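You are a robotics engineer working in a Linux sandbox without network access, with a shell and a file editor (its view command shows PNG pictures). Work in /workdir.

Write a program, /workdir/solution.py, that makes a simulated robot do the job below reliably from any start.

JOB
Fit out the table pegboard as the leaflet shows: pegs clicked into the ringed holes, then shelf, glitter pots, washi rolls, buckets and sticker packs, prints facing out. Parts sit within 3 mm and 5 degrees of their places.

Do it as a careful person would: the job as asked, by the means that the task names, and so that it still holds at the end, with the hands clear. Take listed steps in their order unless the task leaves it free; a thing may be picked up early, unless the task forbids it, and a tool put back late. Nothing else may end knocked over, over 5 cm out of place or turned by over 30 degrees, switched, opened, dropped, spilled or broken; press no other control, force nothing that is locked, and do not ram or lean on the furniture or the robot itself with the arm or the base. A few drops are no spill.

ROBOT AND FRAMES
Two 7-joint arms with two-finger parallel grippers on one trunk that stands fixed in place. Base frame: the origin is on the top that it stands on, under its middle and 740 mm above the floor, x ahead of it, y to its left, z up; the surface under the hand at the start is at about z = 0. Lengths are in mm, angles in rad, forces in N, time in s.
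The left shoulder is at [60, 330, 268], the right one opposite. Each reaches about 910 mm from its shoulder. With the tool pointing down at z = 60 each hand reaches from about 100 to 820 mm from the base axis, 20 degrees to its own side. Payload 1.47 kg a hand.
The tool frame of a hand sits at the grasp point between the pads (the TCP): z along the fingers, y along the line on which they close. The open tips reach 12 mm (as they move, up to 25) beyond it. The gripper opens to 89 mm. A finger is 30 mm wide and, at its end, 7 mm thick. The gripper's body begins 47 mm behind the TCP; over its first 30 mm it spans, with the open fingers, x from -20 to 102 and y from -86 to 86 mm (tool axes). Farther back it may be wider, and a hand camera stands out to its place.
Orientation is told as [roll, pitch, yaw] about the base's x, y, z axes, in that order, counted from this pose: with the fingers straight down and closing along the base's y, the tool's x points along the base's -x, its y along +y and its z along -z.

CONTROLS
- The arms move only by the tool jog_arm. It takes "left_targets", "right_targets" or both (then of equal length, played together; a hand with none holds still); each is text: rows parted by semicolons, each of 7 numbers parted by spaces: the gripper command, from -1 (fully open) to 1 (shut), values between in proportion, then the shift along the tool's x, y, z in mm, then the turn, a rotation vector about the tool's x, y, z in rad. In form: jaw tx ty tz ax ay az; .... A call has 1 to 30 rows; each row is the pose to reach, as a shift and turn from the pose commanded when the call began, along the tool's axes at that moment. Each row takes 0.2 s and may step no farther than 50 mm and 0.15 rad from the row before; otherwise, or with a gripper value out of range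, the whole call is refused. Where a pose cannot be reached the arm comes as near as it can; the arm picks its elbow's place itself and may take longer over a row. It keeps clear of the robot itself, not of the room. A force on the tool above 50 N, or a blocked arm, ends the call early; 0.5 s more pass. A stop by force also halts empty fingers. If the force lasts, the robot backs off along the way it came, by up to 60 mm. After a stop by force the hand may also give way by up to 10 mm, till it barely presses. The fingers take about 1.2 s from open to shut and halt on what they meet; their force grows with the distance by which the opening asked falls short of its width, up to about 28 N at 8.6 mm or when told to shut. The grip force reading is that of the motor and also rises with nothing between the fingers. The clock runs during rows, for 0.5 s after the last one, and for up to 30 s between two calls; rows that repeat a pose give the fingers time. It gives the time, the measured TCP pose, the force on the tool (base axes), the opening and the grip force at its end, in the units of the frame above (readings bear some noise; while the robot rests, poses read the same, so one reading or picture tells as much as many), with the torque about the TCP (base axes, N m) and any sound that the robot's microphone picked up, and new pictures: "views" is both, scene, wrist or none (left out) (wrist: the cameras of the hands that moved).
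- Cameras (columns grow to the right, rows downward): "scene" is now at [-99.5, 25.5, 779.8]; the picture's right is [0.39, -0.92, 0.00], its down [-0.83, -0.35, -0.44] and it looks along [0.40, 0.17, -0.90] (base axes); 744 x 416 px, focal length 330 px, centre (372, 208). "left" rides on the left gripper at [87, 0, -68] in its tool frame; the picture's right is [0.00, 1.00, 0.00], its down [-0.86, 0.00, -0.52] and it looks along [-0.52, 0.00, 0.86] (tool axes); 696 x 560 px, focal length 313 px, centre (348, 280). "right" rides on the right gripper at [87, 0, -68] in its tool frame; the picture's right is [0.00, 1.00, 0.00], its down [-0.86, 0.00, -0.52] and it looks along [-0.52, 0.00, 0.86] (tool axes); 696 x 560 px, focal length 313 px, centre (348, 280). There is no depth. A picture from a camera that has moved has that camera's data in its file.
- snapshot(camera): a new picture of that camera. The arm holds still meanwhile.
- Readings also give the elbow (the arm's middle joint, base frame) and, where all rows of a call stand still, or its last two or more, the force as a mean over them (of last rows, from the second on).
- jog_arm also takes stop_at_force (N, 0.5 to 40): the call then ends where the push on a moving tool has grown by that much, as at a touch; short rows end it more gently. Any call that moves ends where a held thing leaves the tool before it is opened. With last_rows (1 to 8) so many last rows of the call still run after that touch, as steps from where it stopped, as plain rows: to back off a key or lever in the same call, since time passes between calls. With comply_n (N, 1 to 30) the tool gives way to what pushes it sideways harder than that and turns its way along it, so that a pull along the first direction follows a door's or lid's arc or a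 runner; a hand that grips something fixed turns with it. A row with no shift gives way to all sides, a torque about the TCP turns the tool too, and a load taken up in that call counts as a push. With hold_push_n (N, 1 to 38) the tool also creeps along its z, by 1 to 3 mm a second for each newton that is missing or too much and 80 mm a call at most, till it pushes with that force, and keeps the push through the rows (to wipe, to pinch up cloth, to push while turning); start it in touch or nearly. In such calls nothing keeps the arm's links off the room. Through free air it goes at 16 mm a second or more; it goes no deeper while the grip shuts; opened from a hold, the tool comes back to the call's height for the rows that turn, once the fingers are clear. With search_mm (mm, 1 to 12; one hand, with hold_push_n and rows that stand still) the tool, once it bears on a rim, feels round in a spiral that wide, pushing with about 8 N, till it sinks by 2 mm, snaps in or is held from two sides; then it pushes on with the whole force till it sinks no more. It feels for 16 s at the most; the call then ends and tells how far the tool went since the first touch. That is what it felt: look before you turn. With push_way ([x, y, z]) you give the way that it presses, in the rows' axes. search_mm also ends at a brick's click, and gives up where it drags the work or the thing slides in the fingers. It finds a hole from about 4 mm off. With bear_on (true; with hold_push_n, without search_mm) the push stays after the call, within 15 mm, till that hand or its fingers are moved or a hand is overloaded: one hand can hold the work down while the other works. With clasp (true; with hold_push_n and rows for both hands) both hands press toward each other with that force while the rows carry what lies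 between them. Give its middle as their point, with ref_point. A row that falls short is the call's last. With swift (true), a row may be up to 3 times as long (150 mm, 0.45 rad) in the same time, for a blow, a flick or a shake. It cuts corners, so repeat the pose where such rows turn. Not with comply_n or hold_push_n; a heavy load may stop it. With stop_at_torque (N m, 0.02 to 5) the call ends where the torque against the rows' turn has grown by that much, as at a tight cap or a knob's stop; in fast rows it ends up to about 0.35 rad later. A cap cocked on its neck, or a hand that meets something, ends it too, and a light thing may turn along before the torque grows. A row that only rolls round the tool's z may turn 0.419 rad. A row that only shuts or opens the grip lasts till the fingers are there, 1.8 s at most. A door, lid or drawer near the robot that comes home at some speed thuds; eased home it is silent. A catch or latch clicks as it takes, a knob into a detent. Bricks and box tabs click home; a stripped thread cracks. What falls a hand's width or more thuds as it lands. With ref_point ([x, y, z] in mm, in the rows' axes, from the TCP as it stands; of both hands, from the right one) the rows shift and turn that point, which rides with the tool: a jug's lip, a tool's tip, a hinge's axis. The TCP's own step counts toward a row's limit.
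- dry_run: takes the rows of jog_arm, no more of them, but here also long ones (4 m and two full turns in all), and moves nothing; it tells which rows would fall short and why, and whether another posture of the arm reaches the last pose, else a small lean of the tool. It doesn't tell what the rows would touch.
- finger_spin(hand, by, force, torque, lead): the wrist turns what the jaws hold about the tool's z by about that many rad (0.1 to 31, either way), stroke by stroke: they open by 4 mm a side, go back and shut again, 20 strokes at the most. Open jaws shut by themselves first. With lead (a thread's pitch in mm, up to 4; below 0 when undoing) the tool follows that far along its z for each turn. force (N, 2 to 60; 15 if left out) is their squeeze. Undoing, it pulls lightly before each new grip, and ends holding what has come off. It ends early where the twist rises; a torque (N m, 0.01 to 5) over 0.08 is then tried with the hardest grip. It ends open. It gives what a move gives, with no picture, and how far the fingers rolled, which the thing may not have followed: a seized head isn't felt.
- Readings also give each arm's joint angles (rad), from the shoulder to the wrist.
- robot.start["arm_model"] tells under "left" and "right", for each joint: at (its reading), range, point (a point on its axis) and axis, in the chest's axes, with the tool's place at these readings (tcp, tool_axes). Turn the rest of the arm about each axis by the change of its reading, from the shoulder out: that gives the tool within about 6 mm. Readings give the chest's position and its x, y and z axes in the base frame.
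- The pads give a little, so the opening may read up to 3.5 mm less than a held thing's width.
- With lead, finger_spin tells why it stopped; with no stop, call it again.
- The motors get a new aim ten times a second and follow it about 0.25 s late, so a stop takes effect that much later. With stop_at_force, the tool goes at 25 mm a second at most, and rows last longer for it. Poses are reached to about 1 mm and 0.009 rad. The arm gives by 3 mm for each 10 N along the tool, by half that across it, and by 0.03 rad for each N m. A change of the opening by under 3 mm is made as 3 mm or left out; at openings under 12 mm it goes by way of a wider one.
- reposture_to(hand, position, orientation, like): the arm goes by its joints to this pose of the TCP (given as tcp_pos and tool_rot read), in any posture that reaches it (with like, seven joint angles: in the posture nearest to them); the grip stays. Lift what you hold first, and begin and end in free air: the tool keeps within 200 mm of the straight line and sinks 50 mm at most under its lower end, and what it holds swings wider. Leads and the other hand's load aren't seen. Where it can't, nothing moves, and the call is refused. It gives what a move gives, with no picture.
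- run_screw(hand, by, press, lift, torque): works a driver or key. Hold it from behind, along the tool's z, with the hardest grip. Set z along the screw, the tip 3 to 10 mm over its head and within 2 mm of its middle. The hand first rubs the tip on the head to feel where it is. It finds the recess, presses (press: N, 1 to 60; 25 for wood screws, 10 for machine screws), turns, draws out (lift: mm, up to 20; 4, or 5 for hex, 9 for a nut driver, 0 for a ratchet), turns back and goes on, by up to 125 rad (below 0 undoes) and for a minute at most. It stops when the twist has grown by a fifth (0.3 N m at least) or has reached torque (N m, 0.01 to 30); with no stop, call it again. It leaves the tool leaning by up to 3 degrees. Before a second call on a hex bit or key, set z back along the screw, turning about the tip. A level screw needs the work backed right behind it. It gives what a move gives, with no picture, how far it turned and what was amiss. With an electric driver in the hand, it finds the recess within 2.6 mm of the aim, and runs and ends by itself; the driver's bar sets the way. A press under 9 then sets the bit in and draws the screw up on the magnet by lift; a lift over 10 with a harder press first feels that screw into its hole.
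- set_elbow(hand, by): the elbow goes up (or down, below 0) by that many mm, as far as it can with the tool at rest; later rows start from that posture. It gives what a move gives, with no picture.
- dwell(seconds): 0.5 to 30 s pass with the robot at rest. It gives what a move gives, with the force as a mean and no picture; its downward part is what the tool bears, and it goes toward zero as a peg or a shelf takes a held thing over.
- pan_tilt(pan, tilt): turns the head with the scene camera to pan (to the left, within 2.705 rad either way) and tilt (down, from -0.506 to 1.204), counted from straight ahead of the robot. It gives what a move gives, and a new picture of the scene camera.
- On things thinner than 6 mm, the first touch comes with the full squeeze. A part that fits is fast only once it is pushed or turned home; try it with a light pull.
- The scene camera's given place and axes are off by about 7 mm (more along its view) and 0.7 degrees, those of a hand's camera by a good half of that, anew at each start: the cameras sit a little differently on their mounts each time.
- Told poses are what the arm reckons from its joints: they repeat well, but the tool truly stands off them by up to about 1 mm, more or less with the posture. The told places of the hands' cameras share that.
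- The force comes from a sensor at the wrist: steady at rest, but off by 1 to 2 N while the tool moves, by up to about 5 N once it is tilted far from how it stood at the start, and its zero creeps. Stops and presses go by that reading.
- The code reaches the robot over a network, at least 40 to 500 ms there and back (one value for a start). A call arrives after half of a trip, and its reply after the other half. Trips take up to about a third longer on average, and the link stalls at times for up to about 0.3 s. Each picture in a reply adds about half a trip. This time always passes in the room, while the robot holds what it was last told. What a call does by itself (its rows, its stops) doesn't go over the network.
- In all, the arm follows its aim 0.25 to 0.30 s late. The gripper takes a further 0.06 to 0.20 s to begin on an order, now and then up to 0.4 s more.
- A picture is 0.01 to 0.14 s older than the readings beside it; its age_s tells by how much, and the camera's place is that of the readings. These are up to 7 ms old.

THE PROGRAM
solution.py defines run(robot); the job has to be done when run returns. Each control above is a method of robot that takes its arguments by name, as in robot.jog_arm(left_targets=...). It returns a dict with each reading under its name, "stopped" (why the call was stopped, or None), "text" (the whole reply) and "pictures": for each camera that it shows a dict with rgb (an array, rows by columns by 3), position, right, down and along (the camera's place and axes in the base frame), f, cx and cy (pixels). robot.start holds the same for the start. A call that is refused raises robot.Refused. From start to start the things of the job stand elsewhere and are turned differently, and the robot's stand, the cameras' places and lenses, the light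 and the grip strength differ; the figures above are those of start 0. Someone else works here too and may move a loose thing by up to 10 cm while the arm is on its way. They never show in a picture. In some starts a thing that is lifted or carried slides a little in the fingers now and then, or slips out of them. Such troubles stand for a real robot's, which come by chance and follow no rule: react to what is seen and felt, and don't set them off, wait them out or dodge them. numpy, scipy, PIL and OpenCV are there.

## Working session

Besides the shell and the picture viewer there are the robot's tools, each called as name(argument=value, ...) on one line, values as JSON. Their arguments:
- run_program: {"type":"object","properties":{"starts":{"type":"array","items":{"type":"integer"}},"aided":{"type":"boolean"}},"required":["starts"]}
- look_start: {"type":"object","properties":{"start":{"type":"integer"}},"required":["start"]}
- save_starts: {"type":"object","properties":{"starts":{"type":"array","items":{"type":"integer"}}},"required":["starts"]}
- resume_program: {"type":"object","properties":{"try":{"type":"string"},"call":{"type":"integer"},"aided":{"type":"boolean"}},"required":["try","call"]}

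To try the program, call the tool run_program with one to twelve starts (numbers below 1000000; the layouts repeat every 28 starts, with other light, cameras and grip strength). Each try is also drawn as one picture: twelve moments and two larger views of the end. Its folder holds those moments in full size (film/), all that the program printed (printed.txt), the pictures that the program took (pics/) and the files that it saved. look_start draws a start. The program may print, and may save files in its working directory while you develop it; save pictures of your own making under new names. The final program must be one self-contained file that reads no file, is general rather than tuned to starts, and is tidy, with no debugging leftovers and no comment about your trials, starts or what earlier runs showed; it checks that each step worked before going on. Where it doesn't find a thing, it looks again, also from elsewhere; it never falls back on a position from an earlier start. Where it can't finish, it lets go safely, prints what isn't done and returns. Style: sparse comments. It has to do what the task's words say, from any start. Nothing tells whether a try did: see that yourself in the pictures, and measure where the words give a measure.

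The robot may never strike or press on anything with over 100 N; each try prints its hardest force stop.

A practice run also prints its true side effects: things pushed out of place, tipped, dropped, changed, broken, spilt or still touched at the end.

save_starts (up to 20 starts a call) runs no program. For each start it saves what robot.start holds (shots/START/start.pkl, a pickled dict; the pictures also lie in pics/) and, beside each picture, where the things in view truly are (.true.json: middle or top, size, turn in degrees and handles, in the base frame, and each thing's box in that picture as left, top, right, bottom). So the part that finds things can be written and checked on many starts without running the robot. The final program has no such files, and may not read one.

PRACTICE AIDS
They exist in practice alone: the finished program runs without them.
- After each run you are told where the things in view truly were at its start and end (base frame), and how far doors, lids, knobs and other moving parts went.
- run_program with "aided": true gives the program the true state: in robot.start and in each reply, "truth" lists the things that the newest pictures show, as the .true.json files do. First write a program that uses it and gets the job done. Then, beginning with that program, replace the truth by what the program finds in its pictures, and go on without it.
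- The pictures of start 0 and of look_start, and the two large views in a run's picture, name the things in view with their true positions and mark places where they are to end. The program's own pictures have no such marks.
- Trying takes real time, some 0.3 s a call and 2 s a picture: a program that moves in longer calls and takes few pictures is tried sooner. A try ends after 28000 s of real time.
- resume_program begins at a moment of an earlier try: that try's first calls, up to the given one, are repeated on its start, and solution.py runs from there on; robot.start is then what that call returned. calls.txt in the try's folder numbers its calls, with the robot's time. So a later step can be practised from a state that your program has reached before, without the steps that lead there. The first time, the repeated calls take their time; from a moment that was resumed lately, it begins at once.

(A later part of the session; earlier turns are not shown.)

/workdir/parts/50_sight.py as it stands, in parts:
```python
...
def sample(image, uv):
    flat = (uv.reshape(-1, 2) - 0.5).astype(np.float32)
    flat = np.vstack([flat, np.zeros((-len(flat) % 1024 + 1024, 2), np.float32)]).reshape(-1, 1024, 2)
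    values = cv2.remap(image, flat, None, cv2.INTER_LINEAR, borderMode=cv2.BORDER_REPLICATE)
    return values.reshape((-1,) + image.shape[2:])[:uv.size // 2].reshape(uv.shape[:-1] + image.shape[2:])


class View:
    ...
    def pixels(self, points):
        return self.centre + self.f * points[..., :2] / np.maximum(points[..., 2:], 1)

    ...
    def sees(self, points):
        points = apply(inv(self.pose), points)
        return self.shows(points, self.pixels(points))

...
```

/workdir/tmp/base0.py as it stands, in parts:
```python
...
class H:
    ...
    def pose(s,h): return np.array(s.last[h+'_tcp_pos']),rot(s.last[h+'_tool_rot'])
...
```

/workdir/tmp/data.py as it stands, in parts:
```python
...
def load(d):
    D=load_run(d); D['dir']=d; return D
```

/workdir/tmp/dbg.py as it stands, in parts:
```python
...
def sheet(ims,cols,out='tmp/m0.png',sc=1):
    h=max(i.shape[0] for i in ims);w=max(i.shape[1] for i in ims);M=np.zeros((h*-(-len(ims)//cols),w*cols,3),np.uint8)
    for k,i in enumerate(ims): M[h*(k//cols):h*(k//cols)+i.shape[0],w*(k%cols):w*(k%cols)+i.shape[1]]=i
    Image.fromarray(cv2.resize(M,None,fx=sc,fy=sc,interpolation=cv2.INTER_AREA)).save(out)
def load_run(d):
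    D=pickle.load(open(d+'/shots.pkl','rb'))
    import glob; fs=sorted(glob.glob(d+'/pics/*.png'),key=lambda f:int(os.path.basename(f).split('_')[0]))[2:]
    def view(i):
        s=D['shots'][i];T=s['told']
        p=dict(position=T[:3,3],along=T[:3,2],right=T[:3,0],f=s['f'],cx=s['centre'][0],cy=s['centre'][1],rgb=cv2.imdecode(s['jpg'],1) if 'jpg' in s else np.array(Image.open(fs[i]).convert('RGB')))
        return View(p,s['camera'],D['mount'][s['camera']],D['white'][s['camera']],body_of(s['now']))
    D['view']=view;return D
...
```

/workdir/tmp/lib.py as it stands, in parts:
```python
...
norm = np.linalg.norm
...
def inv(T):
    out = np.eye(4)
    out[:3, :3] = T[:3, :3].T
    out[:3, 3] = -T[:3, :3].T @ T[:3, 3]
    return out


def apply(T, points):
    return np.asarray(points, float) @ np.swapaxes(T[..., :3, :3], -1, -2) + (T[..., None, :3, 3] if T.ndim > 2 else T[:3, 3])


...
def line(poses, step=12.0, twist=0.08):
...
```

```bash
cd /workdir && cat dev/common.py dev/j.py dev/drop.py tmp/dbg.py tmp/mkset.py tmp/pics.py tmp/sv.py; ls runs | tail; ls runs/025* | head -30; df -h /workdir | tail -1; free -m; nproc
```

```text
# ================= dev helpers
import time as _time, pickle as _pickle
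np.set_printoptions(suppress=True, precision=2, linewidth=170)
def truth(rig, name, near=None):
    ts = [t for t in rig.truths if name in t['name']]
    return ts if near is None else min(ts, key=lambda t: norm(np.array(t['centre']) - near))
LOG=open('log.txt','w')
_call = Rig.call
def _logged(self, control, **a):
    try:
        r = _call(self, control, **a)
    except Trouble as e:
        LOG.write(f'!! {e} {a}\n'); raise
    if 'truth' in r and r['truth']:
        self.truths = r['truth']['things'] if isinstance(r['truth'], dict) else r['truth']
    self.calls = getattr(self, 'calls', 0) + 1
    notes=[l for l in r.get('text','').split('\n') if not l.startswith(('time','left_','right_','chest','head pan','truth','left joints','right joints')) and l.strip()]
    LOG.write(f"#{self.calls} {control} { {k:(v if 'targets' not in k else v.count(';')+1) for k,v in a.items()} } t={r.get('time')} {notes} "+' '.join(f"{h[0]}:{r[h+'_tcp_pos']} F{r[h+'_contact_force']} w{r[h+'_opening']} q{r[h+'_joint angles']}" for h in HANDS if 'time' in r and (h==a.get('hand') or h+'_targets' in a))+'\n'); LOG.flush()
    h = a.get('hand') or ('left' if 'left_targets' in a else 'right' if 'right_targets' in a else None)
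    if h and VERBOSE and 'time' in r:
        extra = {k: v for k, v in r.items() if k not in self.robot.start and k not in ('truth', 'pictures') and 'allow a turn' not in k}
        dq = np.round(abs(self.joints(h) - a['like']).max(), 2) if 'like' in a else ''
        print(f"   #{self.calls} {r['time']:.0f}s {control[:4]} {h[0]} {r[h+'_tcp_pos']} F{r[h+'_contact_force']} w{r[h+'_opening']} g{r[h+'_grasp_force']} {dq} {r['stopped'] or ''} {extra or ''}")
    return r
Rig.call = _logged
VERBOSE = True
SHOTS=[]
_view=Eyes.view
def _kept(self,camera,picture=None):
    v=_view(self,camera,picture); r=self.rig
    v.n=len(SHOTS)
    SHOTS.append(dict(camera=camera,told=v.told,f=v.f,centre=v.centre,jpg=cv2.imencode('.png',v.rgb)[1],now={k:x for k,x in r.now.items() if k not in('pictures','truth','text')},truth=getattr(r,'truths',None),call=getattr(r,'calls',0),tag=TAG[0]))
    return v
TAG=['']
Eyes.view=_kept
def dump(eyes,**more): _pickle.dump(dict(shots=SHOTS,mount=eyes.mount,white=eyes.white,board=eyes.board,told=eyes.told,**more),open('shots.pkl','wb'))


_expect=Rig.expect
def _exp(self,hand,T):
    try: _expect(self,hand,T)
    except Trouble as e:
        print('   !!',e,np.round(gap(self.tool(hand),T),3),'call',self.calls)
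        raise
Rig.expect=_exp
Rig.calls=0
VERBOSE=False
import traceback as _tb, os as _os
def true_of(rig,part,near):
    key={PEG:'peg',POT:str(part.colour)+' glitter',ROLL:str(part.colour)+' dotted',BUCKET:str(part.colour)+' mini',PACK:part.name.split()[0]+' sticker',SHELF:'shelf'}.get(part.kind,'zzz')
    ts=[t for t in getattr(rig,'truths',[]) if key in t['name']]
    return min(ts,key=lambda t:norm(np.array(t['centre'])-near[:3,3])) if ts else None
def vs(rig,part,pose):
    if pose is None: return 'nopose'
    t=true_of(rig,part,pose)
    return 'no truth' if not t else '-' if part.kind is PEG and norm(pose[:3,3]-t['centre'])>25 else f"est-true {(pose[:3,3]-t['centre']).round(1)} yaw {t['yaw']:.0f} tilt {t['tilt']}"
def say(*a):
    LOG.write('>>> '+' '.join(map(str,a))+'\n'); LOG.flush()
ATTRS=('pose','last_seen','socket','fallen','hung','done','misses','mends','searches','troubles','doubted')
def state(job):
    s=job.stock
    return dict(calls=job.rig.calls,mount=dict(job.eyes.mount),white=dict(job.eyes.white),sightings=list(job.eyes.sightings),board=job.eyes.board,told=job.eyes.told,asked=dict(job.rig.asked),
        failed=list(job.planner.failed),things=[{a:getattr(t,a) for a in ATTRS} for t in [*s.trays,*s.parts]],
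        hold=job.hold and (job.hold.hand,job.hold.part.name,tuple(job.hold.grasp)))
STATES={}
def restore(job,st):
    s=job.stock; e=job.eyes; e.mount=st['mount']; e.white=st['white']; e.told=st['told']; e.sightings=st['sightings']; e.put_board(st['board']); job.rig.asked=st['asked']; job.planner.failed=st['failed']
    for t,d in zip([*s.trays,*s.parts],st['things']): t.__dict__.update(d)
    for t,d in zip([*s.trays,*s.parts],st['things']): s.note(t,d['pose'])
    if st['hold']: job.keep(st['hold'][0],[p for p in s.parts if p.name==st['hold'][1]][0],Grasp(*st['hold'][2]))
def wrap_method(cls,name,after=None,before=None):
    f=getattr(cls,name)
    def g(self,*a,**k):
        b=before(self,*a,**k) if before else None
        r=f(self,*a,**k)
        if after: after(self,b,r,*a,**k)
        return r
    setattr(cls,name,g)
def six(T): return np.r_[T[:3,3],rotvec_of(T)/DEG].round(1)
def mark(views,**k):
    for v in views: SHOTS[v.n].setdefault('marks',[]).append({**k,'views':[u.n for u in views],'poses':[u.pose for u in views]})
def vn(views): return 'v'+','.join(f'{v.n}{v.camera[0]}' for v in views)
LAST=[0]
_relocate=relocate
def relocate(*a,**k):
    r=_relocate(*a,**k); LAST[0]=r[0]; return r
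_locate=locate
def locate(*a,**k):
    r=_locate(*a,**k); LAST[0]=r[0][0] if r else 0; return r
def lk(j,p,pose,v): return likeness(p.kind,p.colour,pose[None],v,True,j.stock.hiders(p))[0]
wrap_method(Stock,'confirm',before=lambda s,p,v:p.pose,after=lambda s,b,r,p,v:(say(f'  confirm {vn(v)} {r} L{LAST[0]:.2f} moved',(p.pose[:3,3]-b[:3,3]).round(1),vs(s.rig,p,p.pose)),mark(v,what='confirm',name=p.name,pose=p.pose,prior=b)))
wrap_method(Stock,'find',before=lambda s,t,*a:t.pose,after=lambda s,b,r,t,v,*a:(say(f'  find {t.name} {vn(v)} {r} L{LAST[0]:.2f}',None if t.pose is None else six(t.pose),'was',None if b is None else b[:3,3].round(),vs(s.rig,t,t.pose)),r and mark(v,what='find',name=t.name,pose=t.pose)))
wrap_method(Stock,'seek',before=lambda s,t:say(f'  SEEK {t.name} #{s.rig.calls} fallen {t.fallen} near',t.last_seen))
wrap_method(Job,'measure',before=lambda j,v,e:(j.hold.grasp.pose,inv(e)@j.held_pose()),after=lambda j,b,r,v,e:(say(f'  measure {vn(v)} L{lk(j,j.hold.part,inv(e)@j.held_pose(),v):.2f} slide',six(inv(j.hold.grasp.pose)@b[0])[[0,2,4]] if 0 else np.r_[(inv(j.hold.grasp.pose)-inv(b[0]))[:3,3],rotvec_of(inv(j.hold.grasp.pose)@b[0])/DEG].round(1),'arm',(apply(e,b[1][:3,3])-b[1][:3,3]).round(1),'w',j.rig.opening(j.hold.hand),vs(j.rig,j.hold.part,inv(e)@j.held_pose())),mark(v,what='measure',name=j.hold.part.name,pose=inv(e)@j.held_pose(),prior=b[1],tool=inv(e)@j.rig.tool(j.hold.hand))))
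wrap_method(Job,'slid',after=lambda j,b,r,v,e:(say(f'  slid {vn([v])} {r} L{LAST[0]:.2f} arm',(apply(e,j.held_pose()[:3,3])-j.held_pose()[:3,3]).round(1),vs(j.rig,j.hold.part,inv(e)@j.held_pose())),mark([v],what='slid',name=j.hold.part.name,pose=inv(e)@j.held_pose())))
wrap_method(Job,'peck',before=lambda j,h,*g:j.rig.calls,after=lambda j,b,r,h,*g:say('  peck',(j.rig.calls-b-2)//2,(j.rig.tool(h)[:3,3]-g[-1][:3,3]).round(1),j.rig.force(h)))
wrap_method(Job,'check',before=lambda j,p,v:p.pose,after=lambda j,b,r,p,v:(say(f'  check {p.name} {vn(v)} {r} L{LAST[0]:.2f} done {p.done} off',np.r_[(p.pose-j.stock.goal(p))[:3,3],rotvec_of(p.pose@inv(j.stock.goal(p)))/DEG].round(1),vs(j.rig,p,p.pose)),mark(v,what='check',name=p.name,pose=p.pose,prior=b)))
wrap_method(Job,'feel',after=lambda j,b,r,h,path,*a:r and say(f'  feel stopped #{j.rig.calls}',str(j.rig.now['stopped'])[:70],(j.rig.tool(h)[:3,3]-path[-1][:3,3]).round(1),j.rig.force(h)))
wrap_method(Job,'seat',before=lambda j,*a:j.rig.clicks,after=lambda j,b,r,h,_,g:say('  seat',j.rig.clicks-b,(j.rig.tool(h)[:3,3]-g[:3,3]).round(1),j.rig.force(h)))
wrap_method(Job,'press',after=lambda j,b,r,p,pl:say('  press',p.done,p.hung))
def _adv(j,p):
    STATES[j.rig.calls]=state(j); return _time.process_time()
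wrap_method(Job,'advance',before=_adv)
gi=lambda p,g:next((i for i,x in enumerate(p.kind.grasps) if x is g),-1)
for _n in ('pick','mend','press'): wrap_method(Job,_n,before=lambda j,p,pl,_n=_n:say(f"{_n} {p.name} t{j.rig.now['time']:.0f} #{j.rig.calls} {pl.hand} cost {pl.cost:.1f} g{gi(p,pl.grasp)}"))
for _n in ('place','hand_over','set_down'): wrap_method(Job,_n,before=lambda j,m,_n=_n:say(f" {_n} t{j.rig.now['time']:.0f} #{j.rig.calls} cost {m.cost:.1f}"))
_init=Trouble.__init__
def _tr(self,*a):
    _init(self,*a); say('  !trouble',str(a[0])[:150],_tb.extract_stack()[-2].name)
Trouble.__init__=_tr
wrap_method(Job,'recover',before=lambda j:j.hold,after=lambda j,b,r:b and not j.hold and say(f'  DROP {b.part.name} #{j.rig.calls} at',b.part.last_seen.round(),'hung',b.part.hung))
wrap_method(Stock,'survey',after=lambda s,b,r:say('survey',s.rig.now['time'],s.eyes.board[:3,3],[t.name for t in s.missing()]))
wrap_method(Job,'inspect',before=lambda j:say(f"inspect t{j.rig.now['time']:.0f} #{j.rig.calls}"))
JOBS=[]
wrap_method(Job,'__init__',after=lambda j,b,r,robot:JOBS.append(j))
if 'RESUME' in globals():
    def _i(self,rig): self.rig=rig
    Eyes.__init__=_i
    def _s(self):
        job=JOBS[0]; job.rig.calls=RESUME['calls']; job.rig.call('dwell',seconds=0.5); restore(job,RESUME)
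        if job.hold: job.work_on(job.hold.part)
    Stock.survey=_s
_run=run
def run(robot):
    try: _run(robot)
    except Exception: print(_tb.format_exc()[-1200:]); say(_tb.format_exc())
    finally:
        j=JOBS[0]; say('END',j.rig.now['time'],'cpu',round(_time.process_time()),'board',j.eyes.board[:3,3].round(1),[p.name for p in j.stock.parts if not p.done]); dump(j.eyes,states=STATES)
wrap_method(Rig,'connect',before=lambda r,*a:_time.process_time(),after=lambda r,b,w,h,g,l:(w is None or _time.process_time()-b>6) and say(f'  connect {h} leeway {l} ok {w is not None} cpu {_time.process_time()-b:.0f}'))
CAP=3600
def _cap(j,p):
    if j.rig.now['time']>CAP: raise RuntimeError('time cap')
wrap_method(Job,'advance',before=_cap)
_R=[None]; DROPS=set()
def _plan(j,b,r,robot):
    _R[0]=R=np.random.default_rng(int(abs(robot.start['pictures']['scene']['f']*1e4+robot.start['pictures']['scene']['position'][0]*1e3))%2**31)
    for kind,p in ((PEG,1),(SHELF,.5),(POT,.8),(ROLL,.8),(BUCKET,.8),(PACK,.8)):
        parts=j.stock.of(kind)
        if R.random()<p: DROPS.add(parts[R.integers(len(parts))].name)
    say('DROPS',DROPS)
wrap_method(Job,'__init__',after=_plan)
_jog=Rig.jog
def _dropjog(self,hand,path=(),opening=None,step=25.0,rest=0,**o):
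    j=JOBS[0]
    if j.hold and j.hold.hand==hand and j.hold.part.name in DROPS and step==STRIDE+5:
        DROPS.discard(j.hold.part.name); k=int(_R[0].random()*len(path))+1; asked=self.asked[hand]
        _jog(self,hand,path[:k],step=step); _jog(self,hand,opening=j.hold.grasp.gape+25,rest=5); _jog(self,hand,opening=asked,rest=5)
        raise Trouble('dev drop')
    return _jog(self,hand,path,opening,step,rest,**o)
Rig.jog=_dropjog
CAP=4200
import os,sys,json,pickle,time; sys.path.insert(0,'.'); sys.path.insert(0,'tmp')
from lib import *
from PIL import Image
np.set_printoptions(suppress=True,precision=2,linewidth=170)
def body_of(now):
    class R: start=now
    r=Rig(R); return np.vstack([r.body(h) for h in HANDS])
def draw(view,items,mask=True,sc=1):
    im=cv2.resize(view.rgb.copy(),None,fx=sc,fy=sc,interpolation=cv2.INTER_CUBIC)
    if mask:
        m=cv2.resize((view.body_depth<9000).astype(np.uint8),None,fx=CELL*sc,fy=CELL*sc,interpolation=cv2.INTER_NEAREST)
        cv2.drawContours(im,cv2.findContours(m,cv2.RETR_LIST,cv2.CHAIN_APPROX_NONE)[0],-1,(0,160,255),1)
    for shape,T,*c in items:
        _,_,uv,n,seen=(v[0] for v in view.trace(shape,(inv(view.pose)@T)[None]))
        for p in uv[seen]: cv2.circle(im,tuple(((p*sc-.5)*16).astype(int).tolist()),14,c[0] if c else (255,0,255),-1,cv2.LINE_AA,4)
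    return im
def sheet(ims,cols,out='tmp/m0.png',sc=1):
    h=max(i.shape[0] for i in ims);w=max(i.shape[1] for i in ims);M=np.zeros((h*-(-len(ims)//cols),w*cols,3),np.uint8)
    for k,i in enumerate(ims): M[h*(k//cols):h*(k//cols)+i.shape[0],w*(k%cols):w*(k%cols)+i.shape[1]]=i
    Image.fromarray(cv2.resize(M,None,fx=sc,fy=sc,interpolation=cv2.INTER_AREA)).save(out)
def load_run(d):
    D=pickle.load(open(d+'/shots.pkl','rb'))
    import glob; fs=sorted(glob.glob(d+'/pics/*.png'),key=lambda f:int(os.path.basename(f).split('_')[0]))[2:]
    def view(i):
        s=D['shots'][i];T=s['told']
        p=dict(position=T[:3,3],along=T[:3,2],right=T[:3,0],f=s['f'],cx=s['centre'][0],cy=s['centre'][1],rgb=cv2.imdecode(s['jpg'],1) if 'jpg' in s else np.array(Image.open(fs[i]).convert('RGB')))
        return View(p,s['camera'],D['mount'][s['camera']],D['white'][s['camera']],body_of(s['now']))
    D['view']=view;return D
def kind_of(t):
    n=t['name']
    k=PEG if 'peg' in n else POT if 'glitter' in n else ROLL if 'roll' in n else BUCKET if 'bucket' in n else PACK if 'pack' in n else SHELF
    c={'beech':'wood','pot':'wood','star':'black','dot':'white'}.get(n.split()[0],n.split()[0])
    T=shift(np.array(t['centre'],float)-(0,0,.5 if k in(PEG,ROLL) else 0))@turn(Z*t['yaw']*DEG)
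    if k is PACK: T=T@turn(-X*t['tilt']*DEG)
    return k,c,T
# collects seek episodes from a run -> tmp/set_RUN.pkl (no pictures)
from dbg import *
import glob,re
R=sys.argv[1]; out=[]
KEY={'peg':'beech peg','pot':'%s glitter','roll':'%s dotted','bucket':'%s mini','pack':'%s sticker','shelf':'shelf'}
for d in sorted(glob.glob(f'runs/{R}_start*')):
    if not os.path.exists(d+'/shots.pkl'): continue
    D=pickle.load(open(d+'/shots.pkl','rb')); L=[l for l in open(d+'/log.txt') if l.startswith('>>>')]
    for s in D['shots']: s.pop('jpg',None)
    pickle.dump(D,open(d+'/shots.pkl','wb'))
    for i,l in enumerate(L):
        m=re.search(r'DROP (.*) #(\d+) at \[(.*)\]',l)
        if not m: continue
        name,call=m[1],int(m[2]); vs=[]
        for k in L[i+1:]:
            f=re.search(f'find {name} v(\\S+)',k)
            if f: vs=[int(x[:-1]) for x in f[1].split(',')]
            if vs and ('SEEK' in k or 'pick' in k): break
        if not vs: continue
        w=name.split(); key=KEY['peg' if w[0]=='peg' else w[-1]].replace('%s',w[0])
        ts=[t for j in vs for t in D['shots'][j]['truth'] if key in t['name'] and (w[0]!='peg' or t['centre'][2]<45 and t['tilt']>8)]
        ts=list({tuple(np.round(np.array(t['centre'])/6)):t for t in ts}.values())
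        out.append(dict(run=d,name=name,call=call,views=vs,at=np.array(m[3].split(),float),truth=ts))
        print(len(out)-1,d[-3:],name,vs[0],len(vs),m[3],[(t['centre'],t['yaw'],t['tilt']) for t in ts])
pickle.dump(out,open(f'tmp/set_{R}.pkl','wb'))
# pics.py cols scale start:view ... (raw pictures by snapshot index; env RUN)
import sys,os,glob; sys.path.insert(0,'tmp')
from dbg import *
R=os.environ.get('RUN','025'); ims=[]
for a in sys.argv[3:]:
    s,v=a.split(':'); fs=sorted(glob.glob(f'runs/{R}_start{s}/pics/*.png'),key=lambda f:int(os.path.basename(f).split('_')[0]))[2:]
    im=np.array(Image.open(fs[int(v)]).convert('RGB')); cv2.putText(im,a,(5,20),0,.7,(255,0,255),2); ims.append(im)
sheet(ims,int(sys.argv[1]),sc=float(sys.argv[2]))
from dbg import *
from lay import layout
def mk(D):
    class R: start=dict(D['shots'][-1]['now'])
    rig=Rig(R); eyes=Eyes.__new__(Eyes); eyes.rig=rig; eyes.mount=D['mount']; eyes.white=D['white']; eyes.told=D['told']; eyes.put_board(D['board']); return rig,eyes
def world(n):
    st=pickle.load(open(f'shots/{n}/start.pkl','rb'))
    class R: start=st
    rig=Rig(R); eyes=Eyes(rig); B=pickle.load(open('tmp/boards.pkl','rb'))[n]
    eyes.put_board(shift((576 if B[0,3]>551 else 526,B[1,3],100))); S=Stock(rig,eyes); L=layout(n)
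    for h in HANDS: rig.now={**rig.now,h+'_joint angles':list(PARK[h])}
    pegs=[t for t in L if 'peg' in t['name']]; B=shift((*pegs[4]['centre'][:2],6))@turn(Z*(pegs[4]['yaw']-90)*DEG)
    pk=[t for t in L if 'pack' in t['name']]; c=np.mean([t['centre'] for t in pk],0); K=shift((c[0],c[1],6))@turn(Z*(pk[0]['yaw']+90)*DEG)
    S.note(S.peg_tray,B@shift((-60,-45,-6))); S.note(S.rack_tray,K@shift((-100,0,-6)))
    for t in L:
        k,c,T=kind_of(t)
        if k is not PEG: S.note([p for p in S.of(k) if p.colour==c][0],T)
    return rig,eyes,S
025_start86
025_start87
025_start89
025_start90
025_start92
025_start93
025_start94
025_start95
025_start98
025_start99
runs/025_start100:
calls.txt
film
film.png
log.txt
pics
printed.txt
shots.pkl
solution.py

runs/025_start85:
calls.txt
film
film.png
log.txt
pics
printed.txt
solution.py

runs/025_start86:
calls.txt
film
film.png
log.txt
pics
printed.txt
shots.pkl
solution.py

runs/025_start87:
/dev/vda        252G  5.3G   76G   7% /
               total        used        free      shared  buff/cache   available
Mem:            3984         344        3448          13         418        3639
Swap:              0           0           0
2
```

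```bash
cd /workdir && export OMP_NUM_THREADS=1 && timeout 500 python3 tmp/mkset.py 025; sed -i "s/jpg=cv2.imencode('.png',v.rgb)\[1\],//" dev/common.py; grep -n "SHOTS.append" dev/common.py; cat runs/025_start86/printed.txt | head; cat tmp/lg.sh
```

```text
0 100 peg 1 12 2 462. 208. 164. [([479.0, 154.0, 6.0], -140.0, 90)]
1 100 peg 1 44 2 475. 221.  87. [([466.0, 214.0, 6.0], 42.0, 90)]
2 100 shelf 53 2 402.  61. 141. [([372.0, 70.0, 12.0], 11.0, 0)]
3 100 gold pot 65 4 456. 356. 236. [([307.0, 398.0, 21.0], 131.0, 90)]
4 100 teal bucket 113 2 438.  30. 147. [([437.0, 106.0, 26.0], 0.0, 84)]
5 t86 peg 3 18 9 413. 268. 140. [([657.0, 703.0, -734.0], 40.0, 90)]
6 t86 gold pot 76 2 441. 171. 132. [([446.0, 112.0, 28.0], 89.0, 0)]
7 t86 black roll 98 9  450. -197.  188. [([639.0, -121.0, 22.0], 38.0, 90)]
8 t86 teal bucket 124 2  349. -438.  122. [([348.0, -511.0, 27.0], 175.0, 97)]
9 t86 dot pack 147 9  447. -281.  208. [([392.0, -181.0, 9.0], -149.0, 96)]
10 t89 peg 1 12 3 329. 492. 186. [([359.0, 586.0, 12.0], -29.0, 99)]
11 t89 shelf 63 2 241. 516.  99. [([244.0, 508.0, 16.0], 106.0, 1)]
12 t89 gold pot 75 3 490. 385. 307. [([255.0, 467.0, 21.0], -124.0, 90)]
13 t89 teal bucket 116 2  298. -139.  107. [([281.0, -139.0, 54.0], 156.0, 0)]
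14 t89 star pack 134 9 392. -82. 135. [([392.0, -110.0, 17.0], -90.0, 79)]
15 t92 peg 2 14 6 338. 564. 146. [([325.0, 560.0, 12.0], -172.0, 90)]
16 t92 peg 4 41 2 483. 370. 205. [([325.0, 560.0, 12.0], -172.0, 90)]
17 t92 shelf 79 2 364. 215. 210. [([335.0, 244.0, 15.0], 51.0, 2)]
18 t92 gold pot 91 5 455. 449. 256. [([561.0, 613.0, 22.0], -149.0, 180)]
19 t92 red bucket 134 6 381. 118. 118. [([459.0, 169.0, 25.0], 93.0, 85)]
20 t92 dot pack 166 2 441.  15. 154. [([500.0, -18.0, 19.0], -96.0, 96)]
21 t93 peg 3 16 9 361. 561. 104. [([332.0, 557.0, 12.0], -92.0, 90)]
22 t93 peg 5 39 2 497. 271.  99. [([493.0, 309.0, 6.0], -54.0, 90), ([332.0, 557.0, 12.0], -92.0, 90)]
23 t93 peg 5 43 3 506. 179. 149. [([599.0, 173.0, 6.0], 107.0, 90), ([332.0, 557.0, 12.0], -92.0, 90)]
24 t93 shelf 89 2 281. -94. 190. [([250.0, -5.0, 16.0], 72.0, 1)]
25 t93 pink pot 107 4 393. 606. 219. [([151.0, 243.0, 15.0], 45.0, 90)]
26 t93 teal bucket 155 9 409.  70. 170. [([410.0, 71.0, 51.0], 127.0, 55)]
27 t93 star pack 175 9 450.   4. 101. [([466.0, 14.0, 20.0], -115.0, 106)]
28 t95 peg 7 24 2 413. 366.  98. []
29 t95 pink pot 53 3 336. 406. 173. [([384.0, 210.0, 15.0], -129.0, 90)]
30 t95 black roll 69 2 372. 118.  77. [([307.0, 136.0, 8.0], -58.0, 180)]
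31 t95 red bucket 99 9 363. -20. 113. [([414.0, -11.0, 54.0], -90.0, 45)]
32 t95 star pack 119 2 488. 161. 264. [([429.0, 149.0, 2.0], -80.0, 90)]
33 t98 peg 3 40 2 503. 276. 151. [([490.0, 455.0, 6.0], 100.0, 90)]
34 t98 pink roll 120 2 395. 183.  72. [([431.0, 176.0, 8.0], -132.0, 0)]
35 t98 teal bucket 130 2  352. -229.  105. [([356.0, -220.0, 54.0], 136.0, 0)]
36 t98 dot pack 157 9  466. -117.  231. [([409.0, -41.0, 10.0], -146.0, 97)]
37 t99 peg 8 32 2 441. 363. 153. []
38 t99 shelf 92 9 299.  -0. 239. [([307.0, 3.0, 65.0], -1.0, 34)]
39 t99 black roll 112 2 244.  81.  77. [([239.0, 73.0, 17.0], -180.0, 9)]
40 t99 teal bucket 190 9 479. 160. 144. [([387.0, 200.0, 25.0], -119.0, 85)]
33:    SHOTS.append(dict(camera=camera,told=v.told,f=v.f,centre=v.centre,now={k:x for k,x in r.now.items() if k not in('pictures','truth','text')},truth=getattr(r,'truths',None),call=getattr(r,'calls',0),tag=TAG[0]))
Not done: peg 3 (it is not to be found).
Not done: black roll (it is not to be found).
Not done: teal roll (what it rests on is not in place).
Not done: dot pack (it is not to be found).
#!/bin/bash
# lg.sh run start 'from-regex' lines
grep '>>>' runs/$1_start$2/log.txt | cut -c5- | sed -n "/$3/,\$p" | head -${4:-20} | sed -E 's/\[ +/[/g; s/ +/ /g; s/\. /  /g; s/ +/ /g; s/ \]/]/g' | cut -c1-${5:-170}
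```

View /workdir/start0/pics/000_scene.png

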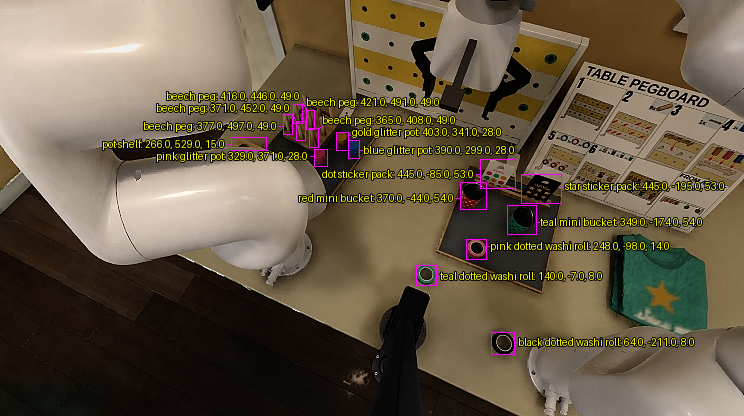

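```bash
cd /workdir && export OMP_NUM_THREADS=1 && cat > tmp/gapm.py <<'E'
from dbg import *
D=load_run('runs/025_start93'); B=D['board']; print(B[:3,3])
ims=[]
for i in (1,2,44,45):
    v=D['view'](i); im=cv2.resize(v.rgb,None,fx=1,fy=1)
    print(i,v.pose[:3,3])
    for z,c in ((-50,(255,0,0)),(-60,(0,255,0))):
        P=apply(B,[(-1.5,y,z) for y in np.arange(-262,263,12)]); uv=v.pixels(apply(inv(v.pose),P))
        for p in uv: cv2.circle(im,tuple(p.astype(int).tolist()),1,c,-1)
    ims.append(im)
sheet(ims,2)
E
cd /workdir && timeout 100 python3 tmp/gapm.py
```

```text
[574.54 330.72 100.36]
1 [375.84 110.21 301.92]
2 [379.34 189.95 363.31]
44 [364.15  44.37 246.35]
45 [328.55   9.24 200.38]
```

View /workdir/tmp/m0.png

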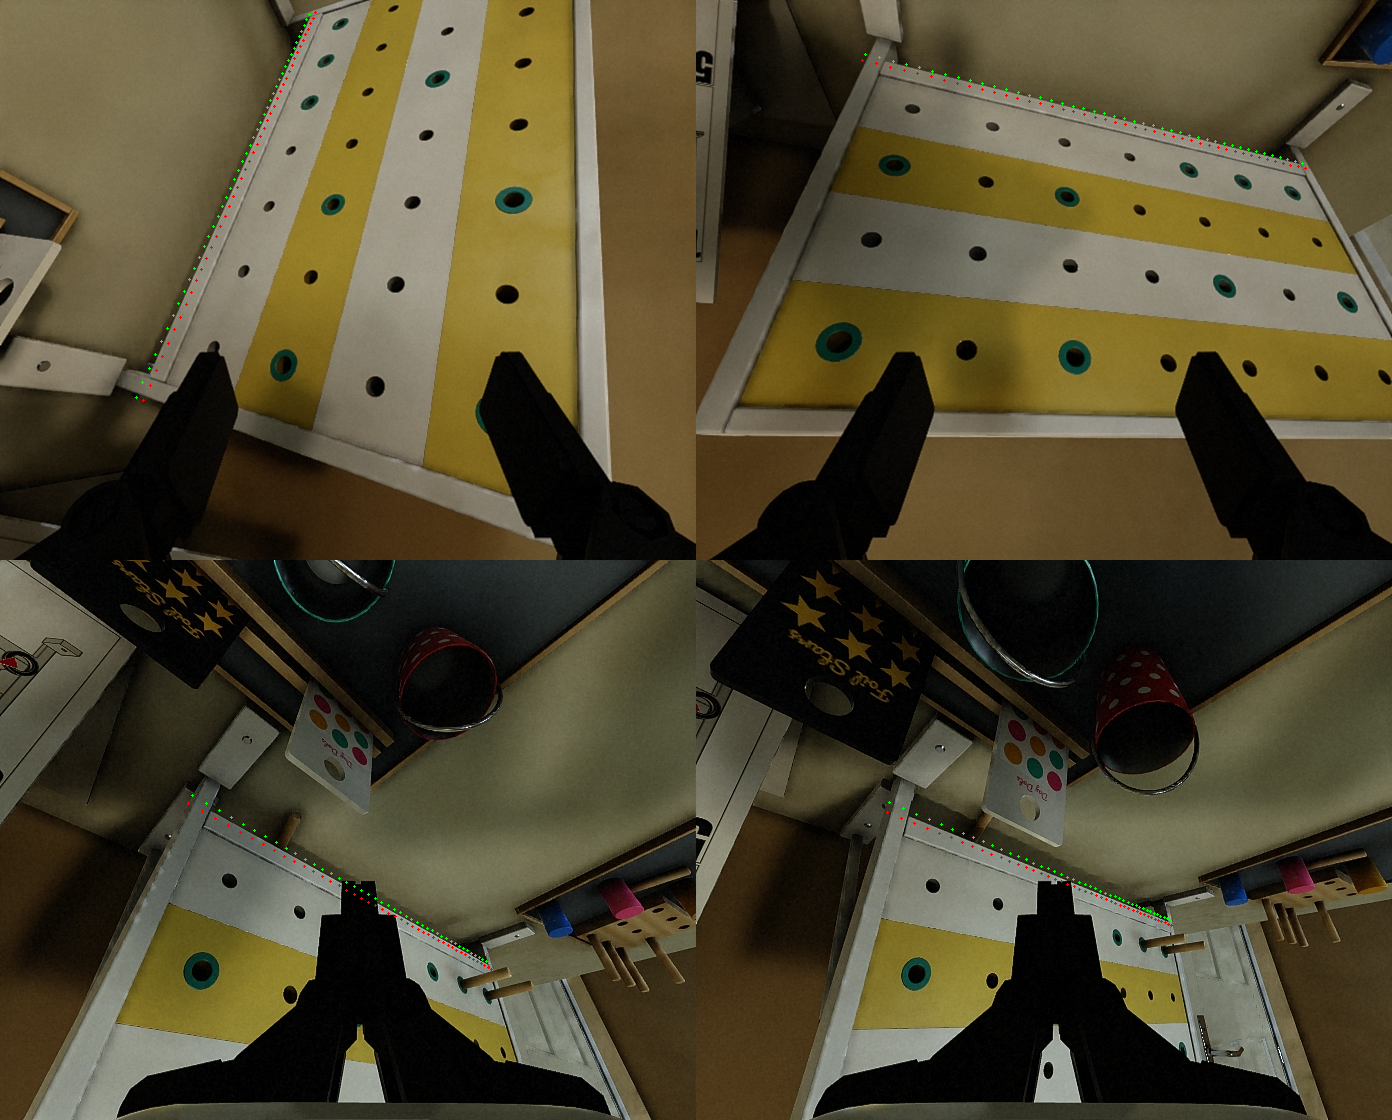

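```bash
cd /workdir && export OMP_NUM_THREADS=1 && cat > tmp/gapm.py <<'E'
from dbg import *
D=load_run('runs/025_start93'); B=D['board']; print(B[:3,3])
ims=[]
for i in (1,2,44,45):
    v=D['view'](i)
    ys=np.arange(-180,-290,-.25); zs=np.arange(-20,-100,-.25)
    P=apply(B,np.stack([np.full((len(zs),len(ys)),-1.5),*np.meshgrid(ys,zs)],-1).reshape(-1,3)); uv=v.pixels(apply(inv(v.pose),P)).reshape(len(zs),len(ys),2)
    im=np.clip(sample(v.rgb,uv)*1.6,0,255).astype(np.uint8)
    for z in range(-30,-100,-10): cv2.putText(im,str(z+100),(0,int((-20-z)*4)),0,.4,(255,0,0)); cv2.line(im,(20,int((-20-z)*4)),(50,int((-20-z)*4)),(255,0,0))
    for y in range(-190,-290,-10): cv2.line(im,(int((-180-y)*4),0),(int((-180-y)*4),12),(255,0,0))
    ims.append(im)
sheet(ims,2)
E
timeout 100 python3 tmp/gapm.py
```

```text
[574.54 330.72 100.36]
```

View /workdir/tmp/m0.png

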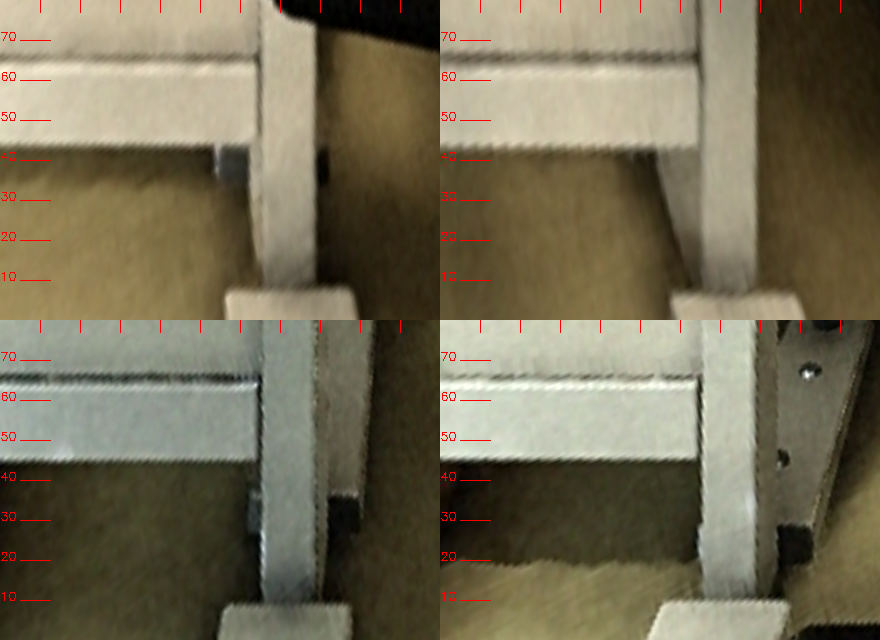

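```bash
cd /workdir && export OMP_NUM_THREADS=1 && cat > tmp/crops.py <<'E'
# crops.py half scale episode... : the two nearest views of each fallen thing
from dbg import *
S=pickle.load(open('tmp/set_025.pkl','rb')); half=int(sys.argv[1]); ims=[]
for n in map(int,sys.argv[3:]):
    e=S[n]; D=load_run(e['run']); c=np.array(e['truth'][0]['centre'])
    cand=range(e['views'][0],min(e['views'][-1]+4,len(D['shots'])))
    vs=[(i,D['view'](i)) for i in sorted(cand,key=lambda i:norm(D['shots'][i]['told'][:3,3]-c))[:5]]
    for i,v in [x for x in vs if x[1].sees(c[None])[0]][:2]:
        p=apply(inv(v.pose),c); uv=v.pixels(p); r=half*v.f/p[2]; s=int(sys.argv[2])
        g=np.stack(np.meshgrid(*[np.linspace(-r,r,s)]*2),-1)+uv
        im=np.clip(sample(v.rgb,g)*1.5,0,255).astype(np.uint8); cv2.putText(im,f'{n}:{i}',(3,14),0,.5,(255,0,255),1); ims.append(im)
sheet(ims,6)
E
timeout 200 python3 tmp/crops.py 60 230 18 6 3 12 9 14 20 27 32 36 26 31
```

```text
(no output)
```

View /workdir/tmp/m0.png

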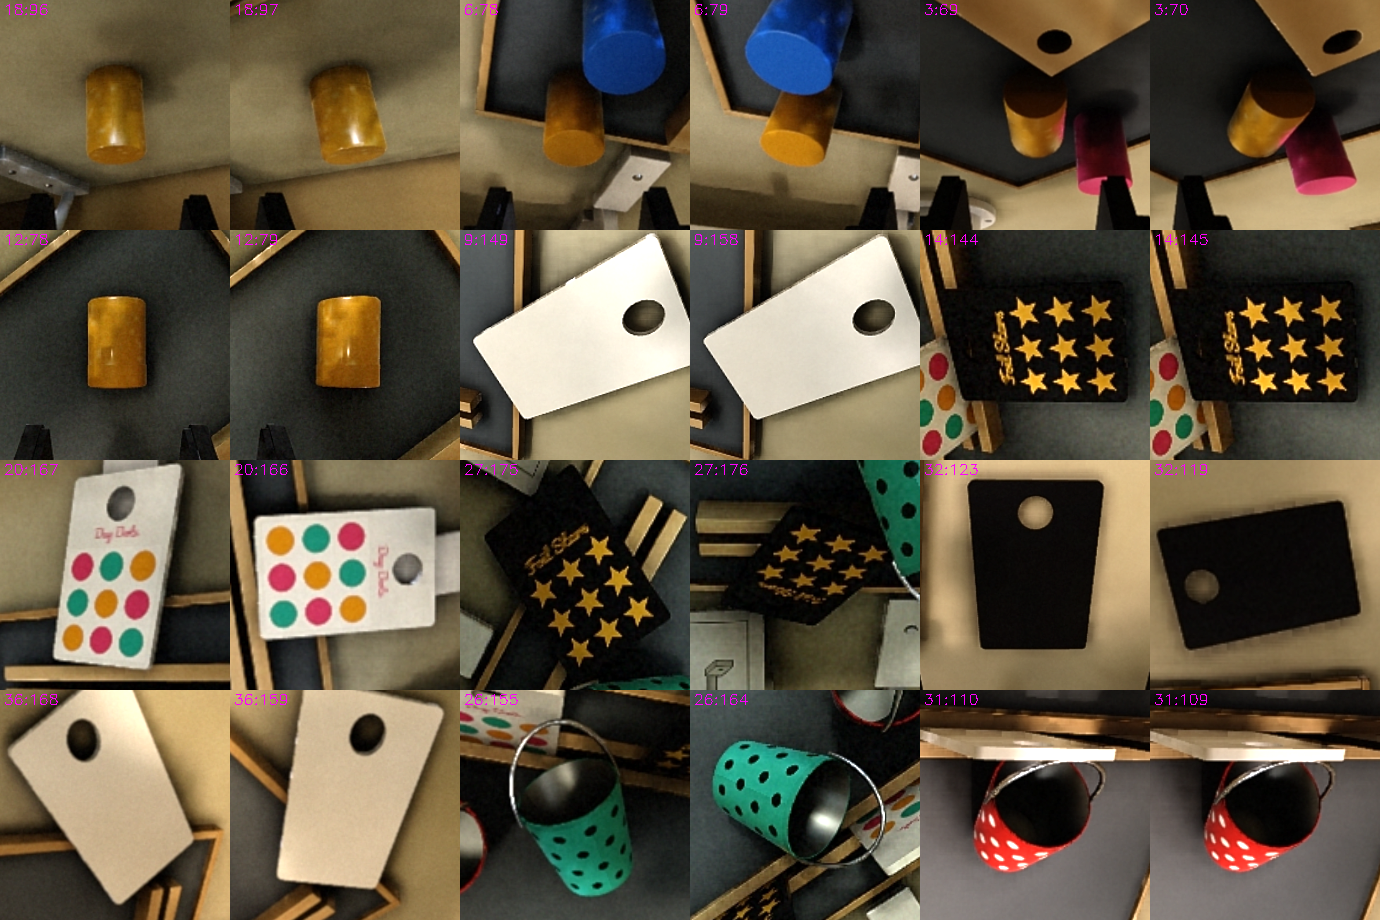

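```bash
cd /workdir && tmp/lg.sh 025 95 'DROP star' 24 190; echo; tmp/lg.sh 025 92 'DROP dot' 26 190; echo; tmp/lg.sh 025 100 'DROP teal bucket' 22 190
```

```text
 DROP star pack #849 at [488 161 264.] hung False
 SEEK star pack #849 fallen True near [487.66 161.35 263.67]
 find star pack v119l,120l True L0.71 [429.2 149.4 0.7 71.8 -63.4 -59.8] was None est-true [0.2 0.4 -1.3] yaw -80 tilt 90
 SEEK star pack #855 fallen True near [429.2 149.36 0.69]
 find star pack v121l,122l True L0.70 [429.3 148.8 2.2 74.2 -61.3 -62.8] was None est-true [0.3 -0.2 0.2] yaw -80 tilt 90
 !trouble the hands can't get at it advance
pick star pack t2259 #862 left cost 5.5 g23
 confirm v123l,124l True L0.72 moved [0.1 -0.1 -0.4] est-true [0.3 -0.3 -0.2] yaw -80 tilt 90
 hand_over t2295 #877 cost 4.7
 measure v125l,126r L0.66 slide [0.9 0.1 0.4 -0.1 -0.3 -0] arm [0 0 0.] w 62.1 est-true [-0.9 -0.7 -0.2] yaw -30 tilt 0
 place t2329 #889 cost 2.4
 measure v127r,128l L0.83 slide [1.5 0.1 -0.1 0.5 -3 0.2] arm [0.2 -0.3 0.1] w 4.0 est-true [0.4 1.5 0.5] yaw -90 tilt 12
 check star pack v129r,130l True L0.86 done False off [1.7 -1.2 -1.3 3.4 -1.5 0.6] est-true [1.4 -0.6 -0.8] yaw -89 tilt 4
mend star pack t2392 #912 right cost 2.0 g7
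 check star pack v131r,132l True L0.87 done False off [2 -1.3 -1.4 3.5 -1.4 0.6] est-true [1.7 -0.6 -0.9] yaw -89 tilt 4
 measure v133r,134l L0.87 slide [2.3 0.9 -0.1 -0.3 1.4 0.1] arm [0 0 0.] w 4.0 est-true [1.2 -1.4 -0] yaw -89 tilt 15
 check star pack v135r,136l True L0.85 done True off [0.8 0 -0.8 0.7 -1.1 0.7] est-true [1.5 -1.3 -0.3] yaw -89 tilt 1
pick dot pack t2469 #944 right cost 3.7 g7
 confirm v137r,138r True L0.78 moved [-0.2 0.6 -0.7] est-true [0.8 -0.5 1.5] yaw -90 tilt 7
 place t2508 #959 cost 2.0
 measure v139r,140l L0.76 slide [0.3 0.5 0.4 0.2 0.3 0.1] arm [0.2 -0.3 0.2] w 4.0 est-true [0 -0.6 0.3] yaw -90 tilt 13
 check dot pack v141r,142l True L0.84 done True off [0.3 -0.8 -0.4 -1.1 -0.5 -0.2] est-true [0.1 -0.1 0.1] yaw -90 tilt 1
inspect t2556 #980
 check shelf v143l,144l True L0.60 done True off [1.1 1.9 -1.6 0 -1.5 0.3] est-true [0.4 -0.4 -0.2] yaw 90 tilt 2

 DROP dot pack #972 at [441 15 154.] hung False
 SEEK dot pack #972 fallen True near [440.72 14.67 154.31]
 find dot pack v166l,167l True L0.61 [501.9 -2 -3.7 -60.3 78.9 -67.6] was None est-true [1.9 16 -22.7] yaw -96 tilt 96
Traceback (most recent call last):
END 4215.5 cpu 2558 board [575.5 230.1 100.5] ['peg 2', 'peg 4', 'pink roll', 'teal bucket', 'red bucket', 'dot pack']

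 DROP teal bucket #803 at [438 30 147.] hung False
 SEEK teal bucket #803 fallen True near [438.33 30.16 146.76]
 find teal bucket v113r,114r True L0.62 [437.9 107.3 25.5 -59.4 -80.6 -100.7] was None est-true [0.9 1.3 -0.5] yaw 0 tilt 84
 find red bucket v113r,114r False L0.37 [361.2 -29.7 54.5 0.4 -0.1 -61.9] was [361 -30 55.] est-true [78.2 10.3 23.5] yaw -112 tilt 85
pick teal bucket t1692 #809 right cost 3.1 g45
 confirm v115r,116r True L0.72 moved [-0.5 -0 0.9] est-true [0.4 1.3 0.5] yaw 0 tilt 84
 find red bucket v115r,116r False L0.37 [361.2 -29.7 54.5 0.4 -0.1 -61.9] was [361 -30 55.] est-true [78.2 10.3 23.5] yaw -112 tilt 85
 set_down t1722 #825 cost 3.1
 measure v117r,118l L0.74 slide [-0.3 0.9 0.6 -1.4 0.1 1.7] arm [0 0 0.] w 50.0 est-true [1 0.2 1.1] yaw 89 tilt 2
 feel stopped #837 stopped in row 2 (right hand): the force on the tool changed by as muc [-0.2 0.1 4.7] [-1.8 1.1 -2.6]
pick teal bucket t1753 #839 left cost 5.3 g0
 confirm v119l True L0.58 moved [0.3 -1 -1] est-true [0.6 -0.4 -0.3] yaw 89 tilt 0
 place t1786 #856 cost 1.7
 measure v120l,121r L0.65 slide [-0.1 -0.3 0.5 -1.9 -0.2 -2.7] arm [0.1 -0.3 -0.5] w 50.0 est-true [0.3 0.3 0.1] yaw 92 tilt 1
 check teal bucket v122l,123r True L0.77 done True off [0.3 -1.3 0.3 -1.5 -1 -0.2] est-true [0.5 0.2 0.4] yaw 89 tilt 2
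pick red bucket t1827 #880 left cost 3.7 g15
 confirm v124l,125l False L0.08 moved [0 0 0.] est-true [88.2 6.3 23.5] yaw -110 tilt 85
 SEEK red bucket #893 fallen False near [361.19 -29.65 54.54]
 find red bucket v126l,127l False L0.28 None was None nopose
 find red bucket v126l,127l,128l True L0.81 [272.3 -36.3 30.7 55.2 -79.9 -86.3] was None est-true [-0.7 -0.3 -0.3] yaw -110 tilt 85
 !trouble it was not where it had been pick
pick red bucket t1894 #905 left cost 2.4 g17
```

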